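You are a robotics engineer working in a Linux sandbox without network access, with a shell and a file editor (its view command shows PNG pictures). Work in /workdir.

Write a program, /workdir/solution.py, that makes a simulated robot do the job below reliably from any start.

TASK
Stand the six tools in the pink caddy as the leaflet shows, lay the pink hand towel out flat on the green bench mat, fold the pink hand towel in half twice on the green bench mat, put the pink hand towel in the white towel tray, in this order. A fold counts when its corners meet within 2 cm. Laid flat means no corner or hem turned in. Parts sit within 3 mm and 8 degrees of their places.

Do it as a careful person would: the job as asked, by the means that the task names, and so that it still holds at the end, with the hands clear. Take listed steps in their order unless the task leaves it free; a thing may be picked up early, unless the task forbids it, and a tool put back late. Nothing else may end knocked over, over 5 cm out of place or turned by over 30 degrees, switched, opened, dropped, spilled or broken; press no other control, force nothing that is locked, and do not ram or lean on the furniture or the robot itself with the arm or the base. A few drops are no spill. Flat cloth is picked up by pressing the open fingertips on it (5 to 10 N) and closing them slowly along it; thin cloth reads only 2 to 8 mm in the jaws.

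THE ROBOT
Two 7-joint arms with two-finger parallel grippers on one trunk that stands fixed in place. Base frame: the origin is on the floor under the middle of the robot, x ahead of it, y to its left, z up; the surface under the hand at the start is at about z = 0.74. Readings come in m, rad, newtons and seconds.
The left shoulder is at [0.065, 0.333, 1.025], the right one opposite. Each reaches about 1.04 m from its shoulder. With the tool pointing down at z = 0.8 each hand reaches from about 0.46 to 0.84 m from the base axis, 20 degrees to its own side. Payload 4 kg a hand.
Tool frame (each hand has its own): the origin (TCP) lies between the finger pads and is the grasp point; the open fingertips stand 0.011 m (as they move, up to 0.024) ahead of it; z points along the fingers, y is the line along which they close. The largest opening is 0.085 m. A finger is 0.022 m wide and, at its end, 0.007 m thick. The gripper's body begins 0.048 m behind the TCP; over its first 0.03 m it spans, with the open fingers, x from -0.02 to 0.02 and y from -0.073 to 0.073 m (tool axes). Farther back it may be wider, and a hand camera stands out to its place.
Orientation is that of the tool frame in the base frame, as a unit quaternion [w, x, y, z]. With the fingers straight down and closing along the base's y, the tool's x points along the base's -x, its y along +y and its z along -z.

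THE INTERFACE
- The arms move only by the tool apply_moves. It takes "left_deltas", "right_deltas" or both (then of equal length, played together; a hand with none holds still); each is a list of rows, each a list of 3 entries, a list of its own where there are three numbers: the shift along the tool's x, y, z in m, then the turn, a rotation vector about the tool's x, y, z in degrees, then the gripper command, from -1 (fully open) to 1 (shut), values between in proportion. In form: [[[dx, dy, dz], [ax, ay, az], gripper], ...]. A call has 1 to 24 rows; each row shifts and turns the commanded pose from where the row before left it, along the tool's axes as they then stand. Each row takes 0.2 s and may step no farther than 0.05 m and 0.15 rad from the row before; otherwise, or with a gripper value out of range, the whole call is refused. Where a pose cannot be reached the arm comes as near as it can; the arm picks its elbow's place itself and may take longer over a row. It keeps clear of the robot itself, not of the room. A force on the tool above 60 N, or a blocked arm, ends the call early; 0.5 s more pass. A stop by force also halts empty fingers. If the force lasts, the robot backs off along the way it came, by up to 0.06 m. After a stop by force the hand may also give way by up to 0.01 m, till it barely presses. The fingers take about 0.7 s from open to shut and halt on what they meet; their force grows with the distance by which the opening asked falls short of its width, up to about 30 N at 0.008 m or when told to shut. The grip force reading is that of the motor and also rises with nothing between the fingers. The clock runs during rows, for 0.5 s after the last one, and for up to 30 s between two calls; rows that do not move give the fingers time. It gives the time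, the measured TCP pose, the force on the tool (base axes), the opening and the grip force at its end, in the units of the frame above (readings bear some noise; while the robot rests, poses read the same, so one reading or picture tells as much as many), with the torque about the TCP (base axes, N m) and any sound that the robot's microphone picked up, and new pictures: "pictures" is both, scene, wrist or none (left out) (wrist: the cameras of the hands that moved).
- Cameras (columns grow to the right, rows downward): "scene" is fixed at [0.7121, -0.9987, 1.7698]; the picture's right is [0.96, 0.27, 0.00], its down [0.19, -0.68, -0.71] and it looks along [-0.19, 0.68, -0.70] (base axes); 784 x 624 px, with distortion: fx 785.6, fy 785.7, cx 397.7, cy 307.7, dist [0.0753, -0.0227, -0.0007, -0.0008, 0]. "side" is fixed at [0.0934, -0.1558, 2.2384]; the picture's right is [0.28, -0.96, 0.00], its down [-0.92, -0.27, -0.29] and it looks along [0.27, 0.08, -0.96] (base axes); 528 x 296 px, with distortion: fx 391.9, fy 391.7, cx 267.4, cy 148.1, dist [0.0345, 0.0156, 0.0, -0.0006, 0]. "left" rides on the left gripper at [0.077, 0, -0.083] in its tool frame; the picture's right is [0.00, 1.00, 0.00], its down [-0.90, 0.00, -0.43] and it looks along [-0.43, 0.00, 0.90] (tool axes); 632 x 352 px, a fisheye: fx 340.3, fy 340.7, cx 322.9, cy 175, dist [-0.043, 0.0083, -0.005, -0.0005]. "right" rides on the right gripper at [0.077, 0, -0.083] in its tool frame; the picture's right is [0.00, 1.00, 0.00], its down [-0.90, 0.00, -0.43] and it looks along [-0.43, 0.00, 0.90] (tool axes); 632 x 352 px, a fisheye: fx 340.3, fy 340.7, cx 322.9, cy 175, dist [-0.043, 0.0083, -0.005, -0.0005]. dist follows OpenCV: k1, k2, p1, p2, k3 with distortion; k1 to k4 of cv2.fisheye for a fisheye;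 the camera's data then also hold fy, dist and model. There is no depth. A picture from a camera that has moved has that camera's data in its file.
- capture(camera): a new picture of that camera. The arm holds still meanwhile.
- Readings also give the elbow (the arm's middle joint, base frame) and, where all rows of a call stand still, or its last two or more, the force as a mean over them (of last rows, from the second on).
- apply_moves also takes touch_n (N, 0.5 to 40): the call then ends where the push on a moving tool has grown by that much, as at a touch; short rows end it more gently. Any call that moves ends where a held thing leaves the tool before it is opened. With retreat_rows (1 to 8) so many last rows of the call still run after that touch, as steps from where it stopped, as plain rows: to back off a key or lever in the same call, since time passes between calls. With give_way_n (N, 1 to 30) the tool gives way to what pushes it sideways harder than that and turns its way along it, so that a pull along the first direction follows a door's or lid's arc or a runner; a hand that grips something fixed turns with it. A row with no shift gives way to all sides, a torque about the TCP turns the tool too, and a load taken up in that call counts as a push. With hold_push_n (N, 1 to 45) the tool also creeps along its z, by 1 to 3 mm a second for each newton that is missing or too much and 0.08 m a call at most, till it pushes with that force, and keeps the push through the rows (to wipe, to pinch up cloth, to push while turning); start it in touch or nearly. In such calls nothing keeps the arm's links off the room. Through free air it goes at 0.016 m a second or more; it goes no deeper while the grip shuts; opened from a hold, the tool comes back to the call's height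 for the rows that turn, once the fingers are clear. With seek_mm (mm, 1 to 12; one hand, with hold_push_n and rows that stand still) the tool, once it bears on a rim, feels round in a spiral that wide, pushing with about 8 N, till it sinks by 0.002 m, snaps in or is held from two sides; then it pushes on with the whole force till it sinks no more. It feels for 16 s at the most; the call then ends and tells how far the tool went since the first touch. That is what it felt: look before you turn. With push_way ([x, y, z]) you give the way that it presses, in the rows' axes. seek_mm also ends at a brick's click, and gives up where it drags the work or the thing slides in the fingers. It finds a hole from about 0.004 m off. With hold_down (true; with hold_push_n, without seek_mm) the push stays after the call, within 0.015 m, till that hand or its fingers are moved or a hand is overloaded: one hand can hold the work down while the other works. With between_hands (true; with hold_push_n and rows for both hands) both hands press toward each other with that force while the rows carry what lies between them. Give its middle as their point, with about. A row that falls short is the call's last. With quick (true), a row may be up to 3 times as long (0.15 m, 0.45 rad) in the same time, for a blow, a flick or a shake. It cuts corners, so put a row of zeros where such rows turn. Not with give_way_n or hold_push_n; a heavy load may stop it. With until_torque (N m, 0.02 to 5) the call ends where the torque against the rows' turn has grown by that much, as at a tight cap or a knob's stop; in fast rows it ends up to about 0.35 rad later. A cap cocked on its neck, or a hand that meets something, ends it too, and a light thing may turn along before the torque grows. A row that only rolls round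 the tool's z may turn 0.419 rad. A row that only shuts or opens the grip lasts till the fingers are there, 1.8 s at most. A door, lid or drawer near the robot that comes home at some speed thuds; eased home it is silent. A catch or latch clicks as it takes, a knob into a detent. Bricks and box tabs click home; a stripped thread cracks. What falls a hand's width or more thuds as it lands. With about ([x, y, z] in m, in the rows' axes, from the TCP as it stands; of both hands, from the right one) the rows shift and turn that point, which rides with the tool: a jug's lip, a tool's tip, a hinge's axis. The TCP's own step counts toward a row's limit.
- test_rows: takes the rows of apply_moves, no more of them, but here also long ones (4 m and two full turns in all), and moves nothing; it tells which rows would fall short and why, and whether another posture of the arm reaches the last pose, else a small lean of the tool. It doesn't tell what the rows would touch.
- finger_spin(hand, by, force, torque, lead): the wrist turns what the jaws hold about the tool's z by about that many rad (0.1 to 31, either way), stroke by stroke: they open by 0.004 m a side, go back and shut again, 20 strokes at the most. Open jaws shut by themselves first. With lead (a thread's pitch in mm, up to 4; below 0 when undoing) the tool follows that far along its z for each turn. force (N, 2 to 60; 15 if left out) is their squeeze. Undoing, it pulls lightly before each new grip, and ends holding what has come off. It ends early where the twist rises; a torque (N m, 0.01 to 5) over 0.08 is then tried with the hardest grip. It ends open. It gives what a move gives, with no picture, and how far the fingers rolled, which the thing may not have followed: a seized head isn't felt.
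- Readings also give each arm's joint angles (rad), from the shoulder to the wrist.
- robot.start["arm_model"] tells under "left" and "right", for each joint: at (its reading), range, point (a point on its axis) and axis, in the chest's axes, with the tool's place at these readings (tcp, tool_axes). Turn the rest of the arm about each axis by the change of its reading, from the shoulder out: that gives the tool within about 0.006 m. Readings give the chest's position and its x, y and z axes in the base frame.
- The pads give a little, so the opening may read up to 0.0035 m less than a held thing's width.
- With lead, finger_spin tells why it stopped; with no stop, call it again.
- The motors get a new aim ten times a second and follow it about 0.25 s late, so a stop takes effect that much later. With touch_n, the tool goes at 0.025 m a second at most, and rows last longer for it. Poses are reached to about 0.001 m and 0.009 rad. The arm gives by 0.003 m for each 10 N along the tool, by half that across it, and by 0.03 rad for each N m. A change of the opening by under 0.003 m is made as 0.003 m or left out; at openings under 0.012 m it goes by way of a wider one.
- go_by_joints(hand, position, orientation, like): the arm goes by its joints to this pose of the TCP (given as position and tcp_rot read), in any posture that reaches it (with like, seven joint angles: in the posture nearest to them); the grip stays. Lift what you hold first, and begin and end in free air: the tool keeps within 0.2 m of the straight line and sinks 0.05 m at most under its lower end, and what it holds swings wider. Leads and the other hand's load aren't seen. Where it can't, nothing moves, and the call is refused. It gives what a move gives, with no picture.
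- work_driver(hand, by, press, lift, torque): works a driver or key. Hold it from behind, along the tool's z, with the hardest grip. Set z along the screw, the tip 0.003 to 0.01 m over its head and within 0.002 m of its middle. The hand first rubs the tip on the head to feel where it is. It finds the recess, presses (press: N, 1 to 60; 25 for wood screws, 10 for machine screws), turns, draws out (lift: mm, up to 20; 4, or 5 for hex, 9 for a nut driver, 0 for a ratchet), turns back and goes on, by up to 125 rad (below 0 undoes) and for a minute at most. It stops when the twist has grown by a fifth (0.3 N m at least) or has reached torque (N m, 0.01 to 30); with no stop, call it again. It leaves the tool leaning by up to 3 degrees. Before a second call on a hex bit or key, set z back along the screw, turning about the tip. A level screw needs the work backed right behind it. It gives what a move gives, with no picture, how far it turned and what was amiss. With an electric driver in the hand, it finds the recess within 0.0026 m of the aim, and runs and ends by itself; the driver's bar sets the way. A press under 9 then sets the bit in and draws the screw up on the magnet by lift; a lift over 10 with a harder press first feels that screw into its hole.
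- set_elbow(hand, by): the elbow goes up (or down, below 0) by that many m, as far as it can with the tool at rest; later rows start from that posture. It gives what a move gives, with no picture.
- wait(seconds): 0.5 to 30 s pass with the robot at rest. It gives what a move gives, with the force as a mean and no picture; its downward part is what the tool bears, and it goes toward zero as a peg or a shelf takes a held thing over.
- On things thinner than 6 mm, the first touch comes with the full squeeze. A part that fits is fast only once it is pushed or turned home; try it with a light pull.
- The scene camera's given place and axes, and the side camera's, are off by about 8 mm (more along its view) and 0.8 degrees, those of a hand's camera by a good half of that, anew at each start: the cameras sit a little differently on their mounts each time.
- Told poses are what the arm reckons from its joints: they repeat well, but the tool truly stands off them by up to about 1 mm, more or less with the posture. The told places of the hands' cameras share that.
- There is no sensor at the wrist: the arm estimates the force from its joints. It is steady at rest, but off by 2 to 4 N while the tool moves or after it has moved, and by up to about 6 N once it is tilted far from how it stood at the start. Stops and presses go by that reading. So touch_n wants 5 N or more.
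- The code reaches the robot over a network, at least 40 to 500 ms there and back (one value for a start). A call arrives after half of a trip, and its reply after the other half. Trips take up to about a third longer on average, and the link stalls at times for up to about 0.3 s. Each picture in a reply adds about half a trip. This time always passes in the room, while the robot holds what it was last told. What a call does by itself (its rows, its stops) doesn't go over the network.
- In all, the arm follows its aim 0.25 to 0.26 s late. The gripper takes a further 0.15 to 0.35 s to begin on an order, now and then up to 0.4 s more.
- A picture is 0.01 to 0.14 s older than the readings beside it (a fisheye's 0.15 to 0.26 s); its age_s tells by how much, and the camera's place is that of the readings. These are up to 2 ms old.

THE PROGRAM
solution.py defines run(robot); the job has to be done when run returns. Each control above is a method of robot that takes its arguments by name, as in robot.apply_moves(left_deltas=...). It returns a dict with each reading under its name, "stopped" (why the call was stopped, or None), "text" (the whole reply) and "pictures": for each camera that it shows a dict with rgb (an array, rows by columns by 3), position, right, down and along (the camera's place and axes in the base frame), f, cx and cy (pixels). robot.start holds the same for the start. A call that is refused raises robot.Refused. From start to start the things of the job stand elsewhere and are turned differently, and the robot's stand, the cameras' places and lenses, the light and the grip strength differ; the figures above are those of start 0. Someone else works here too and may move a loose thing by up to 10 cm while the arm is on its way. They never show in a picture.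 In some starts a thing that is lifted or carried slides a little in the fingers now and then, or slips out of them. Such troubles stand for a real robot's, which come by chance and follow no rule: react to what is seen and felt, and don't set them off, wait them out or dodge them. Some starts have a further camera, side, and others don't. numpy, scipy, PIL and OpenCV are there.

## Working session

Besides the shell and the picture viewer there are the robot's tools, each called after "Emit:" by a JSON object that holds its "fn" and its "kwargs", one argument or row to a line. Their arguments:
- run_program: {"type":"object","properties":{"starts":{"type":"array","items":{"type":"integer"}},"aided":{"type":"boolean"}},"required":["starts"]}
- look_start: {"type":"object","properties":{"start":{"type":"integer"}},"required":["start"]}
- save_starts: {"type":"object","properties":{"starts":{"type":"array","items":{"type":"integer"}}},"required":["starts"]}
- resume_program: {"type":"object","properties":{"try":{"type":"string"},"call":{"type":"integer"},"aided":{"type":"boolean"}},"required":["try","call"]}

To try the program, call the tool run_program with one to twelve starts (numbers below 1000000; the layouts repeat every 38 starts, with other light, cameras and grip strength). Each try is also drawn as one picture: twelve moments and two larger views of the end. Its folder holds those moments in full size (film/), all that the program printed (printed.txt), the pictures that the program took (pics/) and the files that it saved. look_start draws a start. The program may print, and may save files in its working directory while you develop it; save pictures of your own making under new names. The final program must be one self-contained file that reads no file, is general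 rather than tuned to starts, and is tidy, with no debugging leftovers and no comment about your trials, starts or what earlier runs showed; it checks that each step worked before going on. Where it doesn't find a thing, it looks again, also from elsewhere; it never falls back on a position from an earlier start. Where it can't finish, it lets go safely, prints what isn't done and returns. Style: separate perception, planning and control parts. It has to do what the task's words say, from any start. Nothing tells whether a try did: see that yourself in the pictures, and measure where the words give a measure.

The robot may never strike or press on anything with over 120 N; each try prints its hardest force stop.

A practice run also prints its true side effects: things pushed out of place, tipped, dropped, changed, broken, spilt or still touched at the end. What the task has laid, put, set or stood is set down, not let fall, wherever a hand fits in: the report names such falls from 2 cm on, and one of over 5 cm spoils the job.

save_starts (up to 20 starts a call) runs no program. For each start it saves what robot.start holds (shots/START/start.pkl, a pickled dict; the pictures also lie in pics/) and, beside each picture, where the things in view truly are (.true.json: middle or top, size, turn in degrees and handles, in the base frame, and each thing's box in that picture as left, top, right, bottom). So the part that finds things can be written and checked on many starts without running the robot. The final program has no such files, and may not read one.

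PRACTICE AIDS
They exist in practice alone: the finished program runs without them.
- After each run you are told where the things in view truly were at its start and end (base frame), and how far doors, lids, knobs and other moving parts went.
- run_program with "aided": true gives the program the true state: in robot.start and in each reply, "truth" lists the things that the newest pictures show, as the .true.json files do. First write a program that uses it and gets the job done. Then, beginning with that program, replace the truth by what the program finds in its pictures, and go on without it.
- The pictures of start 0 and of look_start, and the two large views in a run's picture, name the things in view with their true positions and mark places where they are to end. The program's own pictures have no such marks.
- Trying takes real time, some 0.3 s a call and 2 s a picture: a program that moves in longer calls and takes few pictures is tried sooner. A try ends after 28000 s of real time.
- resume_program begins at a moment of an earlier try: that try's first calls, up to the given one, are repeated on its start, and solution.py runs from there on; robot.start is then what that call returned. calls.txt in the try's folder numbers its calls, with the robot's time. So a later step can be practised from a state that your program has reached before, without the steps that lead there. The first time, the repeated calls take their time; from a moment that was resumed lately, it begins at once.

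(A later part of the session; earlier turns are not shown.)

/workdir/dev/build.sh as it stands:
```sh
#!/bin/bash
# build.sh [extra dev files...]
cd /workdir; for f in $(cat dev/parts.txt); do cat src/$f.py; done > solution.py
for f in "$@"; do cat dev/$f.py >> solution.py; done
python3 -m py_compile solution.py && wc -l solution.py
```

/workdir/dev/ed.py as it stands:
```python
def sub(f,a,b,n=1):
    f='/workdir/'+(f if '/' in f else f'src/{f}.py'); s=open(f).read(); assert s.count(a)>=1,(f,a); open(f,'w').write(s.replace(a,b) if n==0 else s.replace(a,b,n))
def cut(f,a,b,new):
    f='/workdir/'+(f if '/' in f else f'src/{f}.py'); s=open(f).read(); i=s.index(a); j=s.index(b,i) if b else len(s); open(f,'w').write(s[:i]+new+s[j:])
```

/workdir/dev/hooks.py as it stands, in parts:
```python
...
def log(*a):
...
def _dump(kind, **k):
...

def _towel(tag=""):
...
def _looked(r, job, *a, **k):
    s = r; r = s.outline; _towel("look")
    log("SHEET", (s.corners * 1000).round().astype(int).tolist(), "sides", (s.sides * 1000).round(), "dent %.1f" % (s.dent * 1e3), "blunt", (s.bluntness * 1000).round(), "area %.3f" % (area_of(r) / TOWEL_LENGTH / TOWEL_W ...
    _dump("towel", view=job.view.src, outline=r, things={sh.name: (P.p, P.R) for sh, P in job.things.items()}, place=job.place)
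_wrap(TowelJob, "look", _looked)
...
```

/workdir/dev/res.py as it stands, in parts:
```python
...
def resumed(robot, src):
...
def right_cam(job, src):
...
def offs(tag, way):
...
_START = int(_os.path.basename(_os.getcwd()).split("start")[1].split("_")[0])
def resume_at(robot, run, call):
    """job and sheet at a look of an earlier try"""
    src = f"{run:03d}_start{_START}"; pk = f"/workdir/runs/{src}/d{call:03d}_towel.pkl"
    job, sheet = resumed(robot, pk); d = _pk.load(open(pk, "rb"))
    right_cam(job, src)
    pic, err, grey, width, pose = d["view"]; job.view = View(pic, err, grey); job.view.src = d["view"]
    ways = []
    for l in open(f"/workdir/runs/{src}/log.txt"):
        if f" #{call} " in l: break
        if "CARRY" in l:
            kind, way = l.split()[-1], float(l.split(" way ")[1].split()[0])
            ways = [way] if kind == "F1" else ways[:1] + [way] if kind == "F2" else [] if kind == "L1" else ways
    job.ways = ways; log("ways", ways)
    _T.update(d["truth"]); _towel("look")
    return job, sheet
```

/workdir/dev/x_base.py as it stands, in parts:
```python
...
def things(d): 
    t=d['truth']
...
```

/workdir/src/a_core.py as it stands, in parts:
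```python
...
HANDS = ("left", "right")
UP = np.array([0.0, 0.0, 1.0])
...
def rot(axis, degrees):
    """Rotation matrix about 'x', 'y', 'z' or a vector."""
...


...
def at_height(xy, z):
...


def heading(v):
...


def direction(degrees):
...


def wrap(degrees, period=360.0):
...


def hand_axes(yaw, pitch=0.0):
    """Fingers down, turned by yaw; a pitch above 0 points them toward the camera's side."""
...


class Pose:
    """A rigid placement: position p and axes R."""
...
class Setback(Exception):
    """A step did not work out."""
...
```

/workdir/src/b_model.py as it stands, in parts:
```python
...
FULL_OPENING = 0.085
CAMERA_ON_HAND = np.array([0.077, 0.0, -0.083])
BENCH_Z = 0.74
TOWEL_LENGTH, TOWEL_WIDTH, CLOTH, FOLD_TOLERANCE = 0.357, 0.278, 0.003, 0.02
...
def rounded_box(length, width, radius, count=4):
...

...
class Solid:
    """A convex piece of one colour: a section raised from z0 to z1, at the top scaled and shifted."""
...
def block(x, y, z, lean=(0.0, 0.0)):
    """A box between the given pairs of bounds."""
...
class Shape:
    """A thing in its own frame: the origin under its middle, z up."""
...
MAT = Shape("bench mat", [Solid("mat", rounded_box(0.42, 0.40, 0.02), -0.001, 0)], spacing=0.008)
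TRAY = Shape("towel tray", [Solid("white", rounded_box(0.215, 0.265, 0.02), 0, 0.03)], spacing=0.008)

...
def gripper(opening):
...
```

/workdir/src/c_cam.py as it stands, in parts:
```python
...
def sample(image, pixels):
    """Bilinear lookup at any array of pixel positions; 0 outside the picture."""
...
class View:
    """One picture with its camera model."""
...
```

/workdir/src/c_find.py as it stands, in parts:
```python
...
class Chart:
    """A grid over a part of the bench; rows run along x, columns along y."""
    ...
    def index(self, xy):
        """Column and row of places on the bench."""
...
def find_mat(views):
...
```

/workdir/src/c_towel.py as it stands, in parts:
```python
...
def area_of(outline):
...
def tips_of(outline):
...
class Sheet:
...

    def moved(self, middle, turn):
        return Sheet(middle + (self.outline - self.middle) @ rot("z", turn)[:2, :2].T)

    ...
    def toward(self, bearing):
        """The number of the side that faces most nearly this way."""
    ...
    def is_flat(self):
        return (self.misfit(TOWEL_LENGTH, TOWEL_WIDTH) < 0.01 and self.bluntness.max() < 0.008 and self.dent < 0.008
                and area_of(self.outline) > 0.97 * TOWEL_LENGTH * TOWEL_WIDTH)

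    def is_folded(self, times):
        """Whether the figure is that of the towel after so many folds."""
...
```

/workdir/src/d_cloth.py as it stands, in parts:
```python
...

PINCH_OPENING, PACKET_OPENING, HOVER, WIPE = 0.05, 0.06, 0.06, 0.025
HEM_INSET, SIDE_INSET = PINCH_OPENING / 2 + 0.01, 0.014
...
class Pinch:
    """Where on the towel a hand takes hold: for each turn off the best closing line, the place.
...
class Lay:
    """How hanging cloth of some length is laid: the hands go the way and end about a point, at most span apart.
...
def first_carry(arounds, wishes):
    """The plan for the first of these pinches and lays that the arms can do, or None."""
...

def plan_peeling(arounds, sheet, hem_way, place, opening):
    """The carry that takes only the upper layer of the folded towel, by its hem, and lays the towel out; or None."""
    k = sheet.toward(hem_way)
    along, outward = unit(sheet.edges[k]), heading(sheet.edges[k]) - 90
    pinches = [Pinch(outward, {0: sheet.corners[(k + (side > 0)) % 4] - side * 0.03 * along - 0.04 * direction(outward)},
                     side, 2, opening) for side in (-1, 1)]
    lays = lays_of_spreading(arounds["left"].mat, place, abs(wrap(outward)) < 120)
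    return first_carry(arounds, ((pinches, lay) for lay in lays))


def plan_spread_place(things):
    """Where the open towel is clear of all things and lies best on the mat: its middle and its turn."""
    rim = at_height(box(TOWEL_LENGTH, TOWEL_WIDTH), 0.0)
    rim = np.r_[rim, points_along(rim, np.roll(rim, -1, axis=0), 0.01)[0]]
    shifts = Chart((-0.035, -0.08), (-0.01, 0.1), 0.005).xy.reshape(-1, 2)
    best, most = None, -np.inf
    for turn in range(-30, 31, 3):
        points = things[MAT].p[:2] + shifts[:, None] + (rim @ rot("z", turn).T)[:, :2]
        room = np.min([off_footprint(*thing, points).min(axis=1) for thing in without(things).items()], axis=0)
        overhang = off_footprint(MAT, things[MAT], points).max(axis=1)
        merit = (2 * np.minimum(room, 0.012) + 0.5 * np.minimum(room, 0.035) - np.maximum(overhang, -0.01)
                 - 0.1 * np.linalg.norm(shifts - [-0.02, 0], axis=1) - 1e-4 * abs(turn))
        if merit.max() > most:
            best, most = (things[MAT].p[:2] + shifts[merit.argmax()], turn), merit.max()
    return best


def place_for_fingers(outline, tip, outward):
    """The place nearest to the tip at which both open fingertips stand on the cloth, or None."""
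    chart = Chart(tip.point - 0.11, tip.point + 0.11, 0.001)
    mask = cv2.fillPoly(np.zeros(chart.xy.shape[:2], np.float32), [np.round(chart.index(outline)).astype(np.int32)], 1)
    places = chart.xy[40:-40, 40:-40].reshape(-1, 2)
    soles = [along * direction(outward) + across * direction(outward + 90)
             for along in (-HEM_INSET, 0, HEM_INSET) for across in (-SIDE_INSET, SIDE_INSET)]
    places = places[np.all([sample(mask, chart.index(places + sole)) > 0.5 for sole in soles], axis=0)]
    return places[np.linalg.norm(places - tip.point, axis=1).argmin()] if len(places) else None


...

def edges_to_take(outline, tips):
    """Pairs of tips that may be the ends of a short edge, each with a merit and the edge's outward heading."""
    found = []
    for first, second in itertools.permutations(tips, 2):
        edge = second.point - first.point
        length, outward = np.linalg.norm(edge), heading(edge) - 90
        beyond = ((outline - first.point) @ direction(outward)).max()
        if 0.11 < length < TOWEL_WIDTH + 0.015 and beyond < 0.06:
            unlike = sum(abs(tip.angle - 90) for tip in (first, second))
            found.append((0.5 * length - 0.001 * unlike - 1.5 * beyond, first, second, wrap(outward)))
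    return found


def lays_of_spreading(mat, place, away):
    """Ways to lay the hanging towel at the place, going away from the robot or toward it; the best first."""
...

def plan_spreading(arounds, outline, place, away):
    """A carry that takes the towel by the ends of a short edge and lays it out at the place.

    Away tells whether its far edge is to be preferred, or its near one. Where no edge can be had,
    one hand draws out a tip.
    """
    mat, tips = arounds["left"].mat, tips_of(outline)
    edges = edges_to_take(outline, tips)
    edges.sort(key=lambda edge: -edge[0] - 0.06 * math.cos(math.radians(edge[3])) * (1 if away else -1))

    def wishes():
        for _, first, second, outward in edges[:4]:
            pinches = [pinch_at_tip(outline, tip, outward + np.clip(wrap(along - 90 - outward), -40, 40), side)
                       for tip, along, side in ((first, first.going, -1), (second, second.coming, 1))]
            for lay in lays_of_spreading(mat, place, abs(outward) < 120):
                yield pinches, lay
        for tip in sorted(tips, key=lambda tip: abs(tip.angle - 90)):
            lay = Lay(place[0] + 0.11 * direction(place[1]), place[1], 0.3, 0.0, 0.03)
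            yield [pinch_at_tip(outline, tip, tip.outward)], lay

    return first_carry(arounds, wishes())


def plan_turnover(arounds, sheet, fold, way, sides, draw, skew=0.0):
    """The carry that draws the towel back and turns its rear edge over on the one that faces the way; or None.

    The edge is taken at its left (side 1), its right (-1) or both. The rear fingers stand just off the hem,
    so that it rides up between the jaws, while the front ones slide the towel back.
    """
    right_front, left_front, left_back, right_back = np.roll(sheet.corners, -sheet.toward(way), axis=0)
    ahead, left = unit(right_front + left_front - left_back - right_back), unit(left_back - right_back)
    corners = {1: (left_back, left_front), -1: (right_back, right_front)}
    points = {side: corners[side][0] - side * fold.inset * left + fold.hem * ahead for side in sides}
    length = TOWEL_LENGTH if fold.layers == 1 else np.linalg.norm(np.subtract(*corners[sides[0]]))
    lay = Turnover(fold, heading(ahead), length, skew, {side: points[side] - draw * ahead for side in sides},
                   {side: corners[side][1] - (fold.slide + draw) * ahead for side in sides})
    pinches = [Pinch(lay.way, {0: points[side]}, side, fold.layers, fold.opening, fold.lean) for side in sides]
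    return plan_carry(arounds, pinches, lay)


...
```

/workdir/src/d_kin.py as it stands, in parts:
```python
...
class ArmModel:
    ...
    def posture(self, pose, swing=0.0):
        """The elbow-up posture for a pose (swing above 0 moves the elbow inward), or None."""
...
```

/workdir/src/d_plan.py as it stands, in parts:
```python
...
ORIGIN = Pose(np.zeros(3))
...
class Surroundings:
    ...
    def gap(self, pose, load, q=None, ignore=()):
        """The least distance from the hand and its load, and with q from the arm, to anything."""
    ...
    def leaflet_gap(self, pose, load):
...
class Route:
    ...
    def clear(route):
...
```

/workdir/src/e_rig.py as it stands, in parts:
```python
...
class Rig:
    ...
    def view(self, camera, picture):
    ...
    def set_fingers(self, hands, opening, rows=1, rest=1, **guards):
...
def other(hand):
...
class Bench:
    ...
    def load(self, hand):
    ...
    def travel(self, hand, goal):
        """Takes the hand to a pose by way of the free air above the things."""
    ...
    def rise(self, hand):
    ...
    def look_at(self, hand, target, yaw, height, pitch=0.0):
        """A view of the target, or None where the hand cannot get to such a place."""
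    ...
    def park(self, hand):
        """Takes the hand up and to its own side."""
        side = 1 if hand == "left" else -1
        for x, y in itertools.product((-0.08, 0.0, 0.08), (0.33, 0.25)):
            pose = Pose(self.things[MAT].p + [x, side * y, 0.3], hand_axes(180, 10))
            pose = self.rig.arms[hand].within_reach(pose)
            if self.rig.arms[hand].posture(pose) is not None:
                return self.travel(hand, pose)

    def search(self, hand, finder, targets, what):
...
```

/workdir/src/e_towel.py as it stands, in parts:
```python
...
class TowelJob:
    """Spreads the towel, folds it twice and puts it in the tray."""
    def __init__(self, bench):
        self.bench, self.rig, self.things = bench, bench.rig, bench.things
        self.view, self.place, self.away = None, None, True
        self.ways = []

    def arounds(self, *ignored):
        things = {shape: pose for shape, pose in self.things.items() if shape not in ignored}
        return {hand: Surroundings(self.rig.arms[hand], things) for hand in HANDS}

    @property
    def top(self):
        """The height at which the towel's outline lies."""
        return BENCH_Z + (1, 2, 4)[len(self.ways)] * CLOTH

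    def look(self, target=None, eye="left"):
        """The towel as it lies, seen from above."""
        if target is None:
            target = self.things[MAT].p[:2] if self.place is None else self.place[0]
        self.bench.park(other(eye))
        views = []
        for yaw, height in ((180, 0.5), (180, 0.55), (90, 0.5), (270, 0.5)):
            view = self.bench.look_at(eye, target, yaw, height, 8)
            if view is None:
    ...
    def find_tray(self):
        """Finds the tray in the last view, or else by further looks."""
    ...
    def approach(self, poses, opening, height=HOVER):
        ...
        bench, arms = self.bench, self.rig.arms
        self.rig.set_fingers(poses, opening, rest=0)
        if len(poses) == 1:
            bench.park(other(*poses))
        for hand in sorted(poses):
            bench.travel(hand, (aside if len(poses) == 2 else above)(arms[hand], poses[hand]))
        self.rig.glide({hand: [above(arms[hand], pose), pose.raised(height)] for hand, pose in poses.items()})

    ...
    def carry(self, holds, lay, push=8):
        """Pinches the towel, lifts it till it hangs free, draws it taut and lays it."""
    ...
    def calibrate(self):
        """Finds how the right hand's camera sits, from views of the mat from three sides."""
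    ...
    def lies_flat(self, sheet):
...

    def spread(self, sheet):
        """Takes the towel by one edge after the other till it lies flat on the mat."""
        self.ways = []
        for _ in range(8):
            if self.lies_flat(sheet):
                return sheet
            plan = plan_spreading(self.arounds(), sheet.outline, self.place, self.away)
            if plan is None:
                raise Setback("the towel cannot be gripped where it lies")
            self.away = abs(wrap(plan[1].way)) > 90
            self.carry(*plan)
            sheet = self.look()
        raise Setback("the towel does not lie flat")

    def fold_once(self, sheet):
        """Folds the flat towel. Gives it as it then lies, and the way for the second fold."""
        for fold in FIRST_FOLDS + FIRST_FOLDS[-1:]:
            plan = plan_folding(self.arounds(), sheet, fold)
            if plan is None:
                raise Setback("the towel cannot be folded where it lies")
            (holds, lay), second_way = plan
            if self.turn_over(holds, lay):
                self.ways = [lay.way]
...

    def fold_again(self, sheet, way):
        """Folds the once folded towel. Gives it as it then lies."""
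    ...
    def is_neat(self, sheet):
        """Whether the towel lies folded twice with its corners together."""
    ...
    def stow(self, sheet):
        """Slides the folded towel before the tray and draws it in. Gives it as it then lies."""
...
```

```bash
cd /workdir; cat > /tmp/e.py <<'EOF'
exec(open('/workdir/dev/ed.py').read())
cut('d_cloth','def plan_peeling(','def plan_spread_place(','')
sub('d_cloth','PINCH_OPENING, PACKET_OPENING, HOVER, WIPE = 0.05, 0.06, 0.06, 0.025','PINCH_OPENING, PEEL_OPENING, PACKET_OPENING, HOVER, WIPE = 0.05, 0.026, 0.06, 0.06, 0.025')
cut('d_cloth','def place_for_fingers(','def edges_to_take(','''def place_for_fingers(outline, tip, outward, side_inset):
    """The place nearest to the tip at which both open fingertips stand on the cloth, or None."""
    chart = Chart(tip.point - 0.11, tip.point + 0.11, 0.001)
    mask = cv2.fillPoly(np.zeros(chart.xy.shape[:2], np.float32), [np.round(chart.index(outline)).astype(np.int32)], 1)
    places = chart.xy[40:-40, 40:-40].reshape(-1, 2)
    soles = [along * direction(outward) + across * direction(outward + 90)
             for along in (-HEM_INSET, 0, HEM_INSET) for across in (-side_inset, side_inset)]
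    places = places[np.all([sample(mask, chart.index(places + sole)) > 0.5 for sole in soles], axis=0)]
    return places[np.linalg.norm(places - tip.point, axis=1).argmin()] if len(places) else None


def pinch_at_tip(outline, tip, outward, side, layers):
    """A pinch near a tip. Where several layers are expected it is a narrow one, which takes only the top one."""
    opening, inset = (PINCH_OPENING, SIDE_INSET) if layers == 1 else (PEEL_OPENING, SIDE_INSET + 0.01)
    places = {turn: place_for_fingers(outline, tip, outward + turn, inset) for turn in (0, 20, -20, 40, -40, 65, -65)}
    return Pinch(outward, {turn: place for turn, place in places.items() if place is not None}, side, layers, opening)


''')
cut('d_cloth','def plan_spreading(','def plan_turnover(','''def plan_spreading(arounds, outline, place, facing, layers):
    """The carry that takes the towel by the ends of a short edge and lays it out at the place; or None.

    An edge that faces the given way is preferred.
    """
    edges = edges_to_take(outline, tips_of(outline))
    edges.sort(key=lambda edge: -edge[0] - 0.06 * math.cos(math.radians(edge[3] - facing)))

    def wishes():
        for _, first, second, outward in edges[:4]:
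            pinches = [pinch_at_tip(outline, tip, outward + np.clip(wrap(along - 90 - outward), -40, 40), side, layers)
                       for tip, along, side in ((first, first.going, -1), (second, second.coming, 1))]
            for lay in lays_of_spreading(arounds["left"].mat, place, abs(outward) < 120):
                yield pinches, lay

    return first_carry(arounds, wishes())


def plan_drawing_out(arounds, outline, place, facing, layers):
    """The carry by which one hand lifts the towel by a tip, so that it falls open, and draws it out; or None."""
    middle, way = place

    def oddness(tip):
        return abs(tip.angle - 90) - 40 * math.cos(math.radians(tip.outward - facing))

    pinches = (pinch_at_tip(outline, tip, tip.outward, 0, layers) for tip in sorted(tips_of(outline), key=oddness))
    lays = [Lay(middle + ahead * direction(way), way, length, 0.0, 0.03)
            for length, ahead in ((0.38, 0.15), (0.34, 0.13), (0.3, 0.11), (0.24, 0.09))]
    return first_carry(arounds, (([pinch], lay) for pinch in pinches for lay in lays))


''')
sub('b_model','''TRAY = Shape("towel tray", [Solid("white", rounded_box(0.215, 0.265, 0.02), 0, 0.03)], spacing=0.008)''',
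'''TRAY = Shape("towel tray", [Solid("white", rounded_box(0.215, 0.265, 0.02), -0.002, -0.001)]
             + [block((side * 0.0975, side * 0.1075), (-0.128, 0.128), (0, 0.03)) for side in (-1, 1)]
             + [block((-0.103, 0.103), (side * 0.1225, side * 0.1325), (0, 0.03)) for side in (-1, 1)])''')
sub('c_towel','''    def moved(self''','''    @property
    def share(self):
        """How much of the towel's face the outline encloses."""
        return area_of(self.outline) / (TOWEL_LENGTH * TOWEL_WIDTH)

    def moved(self''')
sub('c_towel','''                and area_of(self.outline) > 0.97 * TOWEL_LENGTH * TOWEL_WIDTH)''','''                and self.share > 0.97)''')
sub('e_towel','self.view, self.place, self.away = None, None, True','self.view, self.place, self.facing = None, None, 0.0')
cut('e_towel','    def spread(','    def fold_once(','''    def spread(self, sheet):
        """Takes the towel by one edge after the other till it lies flat on the mat.

        Where it is folded, or where a carry has changed nothing, only the top layer is taken; next, only one tip.
        """
        idle = 0
        for _ in range(14):
            if self.lies_flat(sheet):
                return sheet
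            stuck, facing = idle - (sheet.share > 0.95), self.ways[0] if self.ways else self.facing
            layers = max(2 ** len(self.ways), 1 + (stuck > 0))
            wish = (self.arounds(), sheet.outline, self.place, facing, layers)
            plan = stuck < 2 and plan_spreading(*wish) or plan_drawing_out(*wish)
            if plan is None:
                raise Setback("the towel cannot be gripped where it lies")
            self.ways, self.facing = [], plan[1].way + 180
            self.carry(*plan, push=8 if layers == 1 else 6)
            before, sheet = sheet, self.look()
            idle = idle + 1 if abs(sheet.share - before.share) < 0.04 else 0
        raise Setback("the towel does not lie flat")

''')
EOF
python3 /tmp/e.py; cat > dev/x18.py <<'EOF'
def peek(job, point, way, elevation, dist, off_axis=40):
    pitch = -(90 - elevation) + off_axis
    R = hand_axes(way + 180, pitch); ray = R @ rot("y", -off_axis) @ UP
    pose = Pose(at_height(point, BENCH_Z + 0.01) - ray * dist - R @ CAMERA_ON_HAND, R)
    for hand in HANDS[::-1]:
        around = job.bench.around(hand); q = around.arm.posture(pose); load = {gripper(FULL_OPENING): ORIGIN}
        if q is None or min(around.gap(pose, load, q), around.leaflet_gap(pose, load) + 0.02) < 0.005: continue
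        try:
            job.bench.park(other(hand)); job.bench.rise(hand); job.rig.set_fingers([hand], FULL_OPENING, rest=0)
            job.bench.travel(hand, pose); v = job.rig.look(hand)
        except Setback: continue
        _dump("peek", view=v.src, point=point, way=way, elevation=elevation, ways=job.ways); job.bench.rise(hand); return v
def close_up(job, sheet, corner, eye, height=0.25):
    job.bench.park(other(eye))
    for yaw in (180, 90, 270):
        v = job.bench.look_at(eye, corner, yaw, height, 8)
        if v is not None:
            return _dump("close", view=v.src, corner=corner, ways=job.ways, outline=sheet.outline, far=job.view.src)
def inspect(job, sheet, eye):
    hem, opn = job.ways
    corner = sheet.corners[(sheet.corners @ (direction(hem) + direction(opn))).argmax()]
    close_up(job, sheet, corner, eye); peek(job, corner, opn + wrap(hem - opn) / 3, 50, 0.25)
def _cycle(self, sheet):
    sheet, second_way = self.fold_once(self.spread(sheet))
    k = sheet.toward(self.ways[0]); close_up(self, sheet, sheet.corners[k] + sheet.edges[k] / 2, "left")
    if not sheet.is_folded(1): return sheet
    sheet = self.fold_again(sheet, second_way)
    if len(self.ways) < 2: return sheet
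    self.is_neat(sheet); inspect(self, sheet, "left")
    if not sheet.is_folded(2): return sheet
    sheet = self.stow(sheet); inspect(self, sheet, "right")
    return sheet
def _run(self):
    for shape in [shape for shape in self.things if shape.name == "towel"]:
        del self.things[shape]
    self.calibrate()
    sheet = self.look()
    self.things[MAT] = find_mat([self.view]) or self.things[MAT]
    self.find_tray()
    self.place = plan_spread_place(self.things)
    for k in range(2): sheet = _cycle(self, sheet)
TowelJob.run = _run
EOF
cat > dev/x15.py <<'EOF'
def run(robot):
    job, sheet = resume_at(robot, 53, 109); offs("0", job.ways[1])
    sheet = job.stow(sheet); inspect(job, sheet, "right")
    _cycle(job, sheet)
EOF
dev/build.sh hooks film res x18 x15
```

```text
2739 solution.py
```

Emit:
{"fn": "resume_program", "kwargs": {
  "try": "053_start62",
  "call": 109,
  "aided": true
}}

```text
start 62: the program crashed; ended at 480 s after 43 calls; force stops 0; side effects: none; picture: runs/064_start62/film.png
truly, at the start (base frame, m): manicure caddy middle [0.573, 0.343, 0.76], turned 90.0 degrees; almond oil bottle middle [0.352, 0.248, 0.78], turned 87.0 degrees; shine block middle [0.413, 0.123, 0.789], turned -94.0 degrees; glass nail file middle [0.416, 0.163, 0.806], turned -94.0 degrees; dusting brush middle [0.466, 0.127, 0.789], turned -142.0 degrees; corrector pen middle [0.423, 0.245, 0.8], turned -94.0 degrees; balm stick middle [0.424, 0.285, 0.781], turned -94.0 degrees; pink hand towel middle [0.46, -0.14, 0.759], its own corners [[0.454, -0.104, 0.743], [0.386, -0.21, 0.743], [0.575, -0.218, 0.759], [0.589, -0.026, 0.744]], 40% lying open; green bench mat top [0.538, -0.12, 0.74], turned -90.0 degrees; towel tray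 top [0.507, -0.337, 0.744], turned -84.0 degrees; left manicure caddy parts board middle [0.42, 0.225, 0.752], turned -94.0 degrees; white towel tray middle [0.507, -0.337, 0.755], turned -84.0 degrees; manicure caddy leaflet middle [0.875, -0.037, 0.873], turned -74.0 degrees
truly, at the end (base frame, m): manicure caddy middle [0.573, 0.343, 0.76], turned 90.0 degrees; almond oil bottle middle [0.352, 0.248, 0.78], turned 87.0 degrees; shine block middle [0.413, 0.123, 0.789], turned -94.0 degrees; glass nail file middle [0.416, 0.163, 0.806], turned -94.0 degrees; dusting brush middle [0.466, 0.127, 0.789], turned -142.0 degrees; corrector pen middle [0.423, 0.245, 0.8], turned -94.0 degrees; balm stick middle [0.424, 0.285, 0.781], turned -94.0 degrees; pink hand towel middle [0.507, -0.348, 0.757], its own corners [[0.429, -0.276, 0.757], [0.418, -0.284, 0.75], [0.41, -0.301, 0.747], [0.435, -0.284, 0.764]], 27% lying open; green bench mat top [0.538, -0.12, 0.74], turned -90.0 degrees; towel tray top [0.507, -0.34, 0.744], turned -84.0 degrees; white towel tray middle [0.507, -0.34, 0.755], turned -84.0 degrees; left manicure caddy parts board middle [0.42, 0.225, 0.752], turned -94.0 degrees
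Traceback (most recent call last):
  File "solution.py", line 2739, in run
    _cycle(job, sheet)
    ~~~~~~^^^^^^^^^^^^
  File "solution.py", line 2717, in _cycle
    sheet, second_way = self.fold_once(self.spread(sheet))
                                       ~~~~~~~~~~~^^^^^^^
  File "solution.py", line 2445, in spread
    self.carry(*plan, push=8 if layers == 1 else 6)
    ~~~~~~~~~~^^^^^^^^^^^^^^^^^^^^^^^^^^^^^^^^^^^^^
  File "solution.py", line 2555, in g
    r = f(*a, **k)
  File "solution.py", line 2371, in carry
    self.approach(poses_of(holds), opening_of(holds))
    ~~~~~~~~~~~~~^^^^^^^^^^^^^^^^^^^^^^^^^^^^^^^^^^^^
  File "solution.py", line 2326, in approach
    bench.travel(hand, (aside if len(poses) == 2 else above)(arms[hand], poses[hand]))
    ~~~~~~~~~~~~^^^^^^^^^^^^^^^^^^^^^^^^^^^^^^^^^^^^^^^^^^^^^^^^^^^^^^^^^^^^^^^^^^^^^^
  File "solution.py", line 1952, in travel
    raise NoWay(f"the {hand} hand has no clear way")
<run_path>.NoWay: the left hand has no clear way
```

```bash
cd /workdir; cut -c1-230 runs/064_start62/log.txt | tail -22
```

```text
 431.1   198 VERDICT est6
 433.0   200   #34 apply 1  | l [0.4551, 0.2099, 1.0404] e=[ 0.1 -0.1  0.4] [0.1 0.3 0.2] F=[-0.7, -1.7, -2.8] w=0.0853 gf=0.1  
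 436.5   205   #35 go_by   | r [0.3916, -0.2817, 0.913] e=[ 0.   0.1 -0.4] [-0.1  0.  -0. ] F=[2.0, -0.2, -0.3] w=0.0848 gf=0.0  
 436.5   208   #36 capture right
 438.2   209   #37 apply 1  | l [0.4551, 0.2098, 1.0404] e=[ 0.1 -0.2  0.4] [0.1 0.3 0.2] F=[-0.7, -1.6, -2.9] w=0.0853 gf=0.0  
 439.3   211   #38 apply 1  | r [0.3919, -0.2819, 0.9132] e=[ 0.3 -0.1 -0.2] [-0.1  0.   0.1] F=[2.1, -0.2, -0.3] w=0.0848 gf=0.1  
 446.2   220   #39 go_by   | r [0.3681, -0.2138, 0.9126] e=[0.5 0.2 0.6] [0.2 0.2 0.2] F=[1.2, -1.0, -2.4] w=0.0848 gf=0.1  
 447.6   222   #40 apply 3  | r [0.3673, -0.2138, 0.8581] e=[-0.3  0.2 -0.4] [0.3 0.3 0.2] F=[1.1, -1.2, -1.0] w=0.0848 gf=0.0  
 447.6   224   #41 capture right
 449.7   227   #42 apply 3  | r [0.3671, -0.2138, 0.9129] e=[-0.2  0.   0.6] [-0.2 -0.2 -0. ] F=[1.5, 1.4, -4.7] w=0.0853 gf=0.0  
 449.7   255 CARRY right [ 0.5731 -0.3259  0.7777] yaw 139 cost 1.2 left [ 0.4551 -0.3161  0.7777] yaw 136 cost 4.2 way 0 kind L4
 480.2   284   #43 apply 1  | l [0.4548, 0.21, 1.0397] e=[-0.2 -0.  -0.3] [ 0.2 -0.   0.2] F=[0.0, -0.9, 0.0] w=0.0256 gf=0.1 | r [0.3672, -0.2136, 0.9129] e=[-0.1  0.2  0.6] [-0.1 -0.1  0. ] F=[1.5, 1.7, -4.7] w=0.0256 gf=0.0  
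 480.2   285 route gap -0.07028726063921308
 480.2   285 route gap -0.07028726063921308
 480.2   285 route gap -0.07028726063921308
 480.2   285 route gap -0.07028726063921308
 480.2   285 route gap -0.07028726063921308
 480.2   286 route gap -0.07028726063921308
 480.2   286 route gap -0.07028726063921308
 480.2   286 route gap -0.07028726063921308
 480.2   286 route gap -0.07028726063921308
 480.2   286 SETBACK the left hand has no clear way
```

```bash
cd /workdir; cat > /tmp/e.py <<'EOF'
exec(open('/workdir/dev/ed.py').read())
sub('e_towel','''            stuck, facing = idle - (sheet.share > 0.95), self.ways[0] if self.ways else self.facing
            layers = max(2 ** len(self.ways), 1 + (stuck > 0))
            wish = (self.arounds(), sheet.outline, self.place, facing, layers)
            plan = stuck < 2 and plan_spreading(*wish) or plan_drawing_out(*wish)
''','''            stuck = max(len(self.ways), idle - (sheet.share > 0.95))
            layers = max(2 ** len(self.ways), 1 + (stuck > 0))
            facing = heading(sum(map(direction, self.ways))) if self.ways else self.facing
            wish = (self.arounds(), sheet.outline, self.place, facing, layers)
            plan = stuck < 2 and plan_spreading(*wish) or plan_drawing_out(*wish)
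''')
sub('e_towel','''        if len(poses) == 1:
            bench.park(other(*poses))
        for hand in sorted(poses):
''','''        bench.park(other(min(poses)))
        for hand in sorted(poses):
''')
sub('e_rig','''            if self.rig.arms[hand].posture(pose) is not None:
                return self.travel(hand, pose)
''','''            if np.linalg.norm(self.rig.pose(hand).p - pose.p) < 0.005:
                return
            if self.rig.arms[hand].posture(pose) is not None:
                return self.travel(hand, pose)
''')
EOF
python3 /tmp/e.py; cat > dev/x15.py <<'EOF'
def run(robot):
    job, sheet = resume_at(robot, 64, 33)
    _cycle(job, sheet)
EOF
cat >> dev/res.py <<'EOF'
def resume_at(robot, run, call, base=None):
    """job and sheet at a look of an earlier try (base: the try that it was resumed from)"""
    src = f"{run:03d}_start{_START}"; pk = f"/workdir/runs/{src}/d{call:03d}_towel.pkl"
    job, sheet = resumed(robot, pk); d = _pk.load(open(pk, "rb"))
    right_cam(job, f"{base or run:03d}_start{_START}")
    pic, err, grey, width, pose = d["view"]; job.view = View(pic, err, grey); job.view.src = d["view"]
    job.rig.mount_errors["left"] = _pk.load(open(sorted(_glob.glob(f"/workdir/runs/{base or run:03d}_start{_START}/d*_calib.pkl"))[0], "rb"))["error"]
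    job.rig.greys.clear()
    job.ways = d["ways"]; log("ways", job.ways)
    _T.update(d["truth"]); _towel("look")
    return job, sheet
EOF
python3 - <<'EOF'
exec(open('/workdir/dev/ed.py').read())
cut('dev/res.py','def resume_at(robot, run, call):','def resume_at(robot, run, call, base','')
sub('dev/res.py','job.ways = d["ways"]','job.ways = d.get("ways", [])')
sub('dev/hooks.py','place=job.place)','place=job.place, ways=list(job.ways))')
EOF
cat > dev/x15.py <<'EOF'
def run(robot):
    job, sheet = resume_at(robot, 64, 32, 53); job.ways = [-174, 96]
    _cycle(job, sheet)
EOF
ls runs/064_start62/; cat runs/064_start62/calls.txt | sed -n '135,146p' | cut -c1-150; dev/build.sh hooks film res x18 x15
```

```text
calls.txt
d013_carry.pkl
d013_towel.pkl
d033_towel.pkl
d036_close.pkl
d041_peek.pkl
d042_carry.pkl
film
film.png
log.txt
pics
printed.txt
solution.py
135 421.0 s apply_moves
136 422.5 s apply_moves
137 423.9 s apply_moves
138 425.0 s apply_moves
139 426.5 s apply_moves
140 428.4 s apply_moves
141 431.1 s go_by_joints
142 431.5 s capture
143 433.0 s apply_moves
144 436.5 s go_by_joints
145 436.9 s capture
146 438.2 s apply_moves
2736 solution.py
```

```bash
cd /workdir; sed -i 's/64, 32, 53/64, 33, 53/' dev/x15.py; dev/build.sh hooks film res x18 x15
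```

```text
2736 solution.py
```

Emit:
{"fn": "resume_program", "kwargs": {
  "try": "064_start62",
  "call": 142,
  "aided": true
}}

```text
start 62: the program ran to its end; ended at 1354 s after 317 calls; force stops 0; side effects: none; picture: runs/065_start62/film.png
truly, at the start (base frame, m): manicure caddy middle [0.573, 0.343, 0.76], turned 90.0 degrees; almond oil bottle middle [0.352, 0.248, 0.78], turned 87.0 degrees; shine block middle [0.413, 0.123, 0.789], turned -94.0 degrees; glass nail file middle [0.416, 0.163, 0.806], turned -94.0 degrees; dusting brush middle [0.466, 0.127, 0.789], turned -142.0 degrees; corrector pen middle [0.423, 0.245, 0.8], turned -94.0 degrees; balm stick middle [0.424, 0.285, 0.781], turned -94.0 degrees; pink hand towel middle [0.46, -0.14, 0.759], its own corners [[0.454, -0.104, 0.743], [0.386, -0.21, 0.743], [0.575, -0.218, 0.759], [0.589, -0.026, 0.744]], 40% lying open; green bench mat top [0.538, -0.12, 0.74], turned -90.0 degrees; towel tray top [0.507, -0.337, 0.744], turned -84.0 degrees; left manicure caddy parts board middle [0.42, 0.225, 0.752], turned -94.0 degrees; white towel tray middle [0.507, -0.337, 0.755], turned -84.0 degrees; manicure caddy leaflet middle [0.875, -0.037, 0.873], turned -74.0 degrees
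truly, at the end (base frame, m): manicure caddy middle [0.573, 0.343, 0.76], turned 90.0 degrees; almond oil bottle middle [0.352, 0.248, 0.78], turned 87.0 degrees; shine block middle [0.413, 0.123, 0.789], turned -94.0 degrees; glass nail file middle [0.416, 0.163, 0.806], turned -94.0 degrees; dusting brush middle [0.466, 0.127, 0.789], turned -142.0 degrees; corrector pen middle [0.423, 0.245, 0.8], turned -94.0 degrees; balm stick middle [0.424, 0.285, 0.781], turned -94.0 degrees; pink hand towel middle [0.523, -0.351, 0.757], its own corners [[0.443, -0.28, 0.747], [0.46, -0.278, 0.764], [0.449, -0.271, 0.758], [0.452, -0.271, 0.752]], 26% lying open; green bench mat top [0.538, -0.12, 0.74], turned -90.0 degrees; towel tray top [0.521, -0.346, 0.744], turned -87.0 degrees; white towel tray middle [0.521, -0.346, 0.755], turned -87.0 degrees; left manicure caddy parts board middle [0.42, 0.225, 0.752], turned -94.0 degrees
```

```bash
cd /workdir; python3 dev/st.py '065_*'; grep -E "CARRY|SHEET|tray|SETB" runs/065_start62/log.txt | cut -c1-200; cat dev/tw.py
```

```text
62 0.27 |L4 w0 g7 g4 SLIP 0.22 |L2 w0 g4 g3 0.38 |w180 g8/10 0.55 |w0 g5/10 0.64 |w180 g5/6 0.66 |L2 w0 g0/4 g0/0 g4/3 g0/0 SLIP 0.67 |L2 w0 g0 g0 g3 g0 SLIP 0.66 |L2 w0 g4 g0 SLIP g4 g4 0.49 |w0 g5/8 0.69 |w180 g5/4 1.0 |F1 w0 g3/9 g3/4 0.53 L+9,-14 R-6,-10 |F2 w-90 g8 0.28 +10,-5 +7,+0 +5,-5 =11 ^32 <est12> |S4 w88 0.26 +8,-5 +4,+3 +0,-2 =9 ^32 |L4 w90 g12 0.26 +9,-9 +9,-6 +2,-17 =17 ^44 <flap>
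 431.5   235 CARRY right [ 0.4612 -0.318   0.7777] yaw -170 cost 2.7 way 0 kind L4
 492.3   370 SHEET [[282, -234], [434, -398], [505, -332], [363, -160]] sides [224.  97. 224. 109.] dent 32.1 blunt [29.  0. 44.  2.] area 0.217
 492.3   382 CARRY right [ 0.3471 -0.2461  0.7692] yaw 162 cost 4.9 way 0 kind L2
 560.3   541 SHEET [[407, -139], [700, -127], [682, -12], [393, 3]] sides [293. 116. 290. 143.] dent 29.5 blunt [ 3. 20. 32. 12.] area 0.364
 560.3   544 CARRY left [ 0.4327 -0.0293  0.7634] yaw -67 cost 1.5 right [ 0.4445 -0.1289  0.7661] yaw 100 cost 1.2 way 180 kind L1
 629.8   705 SHEET [[343, -3], [350, -132], [719, -138], [690, 25]] sides [129. 369. 166. 348.] dent 11.8 blunt [ 4. 10. 11.  2.] area 0.529
 629.8   707 CARRY right [ 0.6741 -0.1205  0.7634] yaw 90 cost 0.0 left [0.657  0.0089 0.7652] yaw -86 cost 0.6 way 0 kind L1
 698.5   855 SHEET [[326, -159], [689, -153], [696, 12], [341, 17]] sides [363. 165. 355. 177.] dent 4.0 blunt [2. 1. 2. 1.] area 0.617
 698.5   858 CARRY left [0.3752 0.0004 0.7634] yaw 88 cost 0.0 right [ 0.3632 -0.1418  0.7661] yaw 75 cost 1.2 way 180 kind L1
 765.9  1049 SHEET [[351, -146], [697, -175], [698, 19], [342, 26]] sides [346. 194. 356. 172.] dent 14.0 blunt [10.  4.  2.  7.] area 0.644
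 765.9  1051 CARRY right [ 0.6614 -0.1468  0.7692] yaw 88 cost 0.0 left [ 0.6637 -0.002   0.771 ] yaw -93 cost 0.6 way 0 kind L2
 841.5  1278 SHEET [[361, -153], [715, -173], [707, 16], [357, 26]] sides [354. 189. 350. 179.] dent 7.6 blunt [3. 4. 5. 6.] area 0.648
 841.5  1279 CARRY right [ 0.3954 -0.0214  0.7717] yaw -112 cost 2.7 way 0 kind L2
 895.3  1406 SHEET [[346, -146], [700, -169], [693, 19], [349, 31]] sides [354. 188. 345. 178.] dent 6.9 blunt [10.  5.  2.  3.] area 0.642
 895.3  1407 CARRY right [ 0.3857 -0.0148  0.7717] yaw -115 cost 2.7 way 0 kind L2
 977.0  1608 SHEET [[350, -86], [714, -144], [708, 13], [360, 28]] sides [369. 158. 348. 114.] dent 34.0 blunt [ 7. 37.  6. 47.] area 0.468
 977.0  1610 CARRY right [ 0.6898 -0.0267  0.7634] yaw -9 cost 0.0 left [ 0.4356 -0.0099  0.7661] yaw 176 cost 1.2 way 0 kind L1
1050.2  1811 SHEET [[395, -1], [566, -199], [740, -58], [571, 150]] sides [261. 223. 268. 232.] dent 63.5 blunt [ 3.  2. 80.  1.] area 0.658
1050.2  1813 CARRY left [0.6128 0.1396 0.7634] yaw 39 cost 0.0 right [ 0.428  -0.0204  0.7652] yaw -140 cost 0.6 way 180 kind L1
1116.4  1959 SHEET [[340, 74], [344, -202], [699, -200], [695, 78]] sides [277. 354. 277. 355.] dent 3.5 blunt [3. 1. 4. 3.] area 0.990
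1116.4  1972 CARRY left [0.3472 0.0525 0.7647] yaw 90 cost 0.0 right [ 0.3504 -0.1802  0.7647] yaw 90 cost 0.0 way 0.46436379810611617 kind F1
1194.3  2090 SHEET [[515, -204], [690, -210], [691, 77], [511, 74]] sides [175. 287. 180. 279.] dent 6.6 blunt [2. 6. 9. 3.] area 0.506
1197.4  2095 CARRY right [0.6051 0.0616 0.7632] yaw 0 cost 0.0 way -89.76417558712448 kind F2
1252.0  2209 SHEET [[516, -55], [520, -191], [695, -187], [690, -39]] sides [137. 175. 148. 175.] dent 4.5 blunt [5. 5. 6. 4.] area 0.251
1256.3  2216 tray [ 0.522  -0.3475  0.74  ] yaw -87.0 z [0. 0. 1.] {'name': 'towel tray', 'top': [0.521, -0.346, 0.744], 'size': [0.209, 0.259], 'yaw': -87.0}
1256.3  2217 CARRY right way 87.9840909917943 kind S4
1297.2  2314 SHEET [[420, -197], [591, -198], [608, -62], [434, -52]] sides [171. 137. 174. 145.] dent 4.7 blunt [7. 3. 5. 4.] area 0.244
1297.2  2315 tray [ 0.522  -0.3475  0.74  ] yaw -87.0 z [0. 0. 1.] {'name': 'towel tray', 'top': [0.521, -0.346, 0.744], 'size': [0.209, 0.259], 'yaw': -87.0}
1297.2  2315 CARRY right [ 0.5056 -0.1791  0.764 ] yaw 180 cost 0.0 way 89.63983885498611 kind L4
1337.9  2429 SHEET [[427, -415], [600, -431], [626, -298], [448, -270]] sides [174. 136. 180. 147.] dent 5.1 blunt [2. 3. 7. 5.] area 0.251
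exec(open('/workdir/dev/L.py').read())
def towels(run):
    for f in sorted(glob.glob(f'{rundir(run)}/d*_towel.pkl')):
        d=pickle.load(open(f,'rb')); d['n']=int(os.path.basename(f)[1:4]); yield d
def topview(run,d,res=0.0014,W=340,H=340):
    v=mkview(d['view']); m=d['things']['bench mat'][0]; o=m+[0.235,0.24,0.003]
    im=ortho(v,o,[0,-1,0],[-1,0,0],W,H,res); f=lambda c:(int((o[1]-c[1])/res),int((o[0]-c[0])/res))
    for k,c in enumerate((d['truth'].get('pink hand towel') or {}).get('own_corners',[])): cv2.circle(im,f(c),3,(0,255,255),1); cv2.putText(im,str(k),(f(c)[0]+4,f(c)[1]),0,0.4,(255,255,0),1)
    nxt=[g for g in sorted(glob.glob(f'{rundir(run)}/d*_carry.pkl')) if 0<=int(os.path.basename(g)[1:4])-d['n']<3][:1]
    for g in nxt:
        for h,P in pickle.load(open(g,'rb'))['holds'].items():
            P=Pose(*P)
            for sg in(-1,1): cv2.polylines(im,[np.array([f(P.to_world([x,sg*y,0.023])) for x,y in((-.011,.025),(.011,.025),(.011,.032),(-.011,.032))])],True,(0,0,0) if h=='left' else (0,0,255))
    cv2.putText(im,f"{run[4:]} #{d['n']} {(d['truth'].get('pink hand towel') or {}).get('lies_open')}",(3,14),0,0.5,(0,0,0),2)
    return im
if __name__=='__main__':
    rows=[[topview(r,d) for d in towels(r)] for r in sys.argv[1:]]; n=min(6,max(map(len,rows)))
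    save([im for r in rows for im in r+[np.zeros_like(r[0])]*(-len(r)%n)],n)
```

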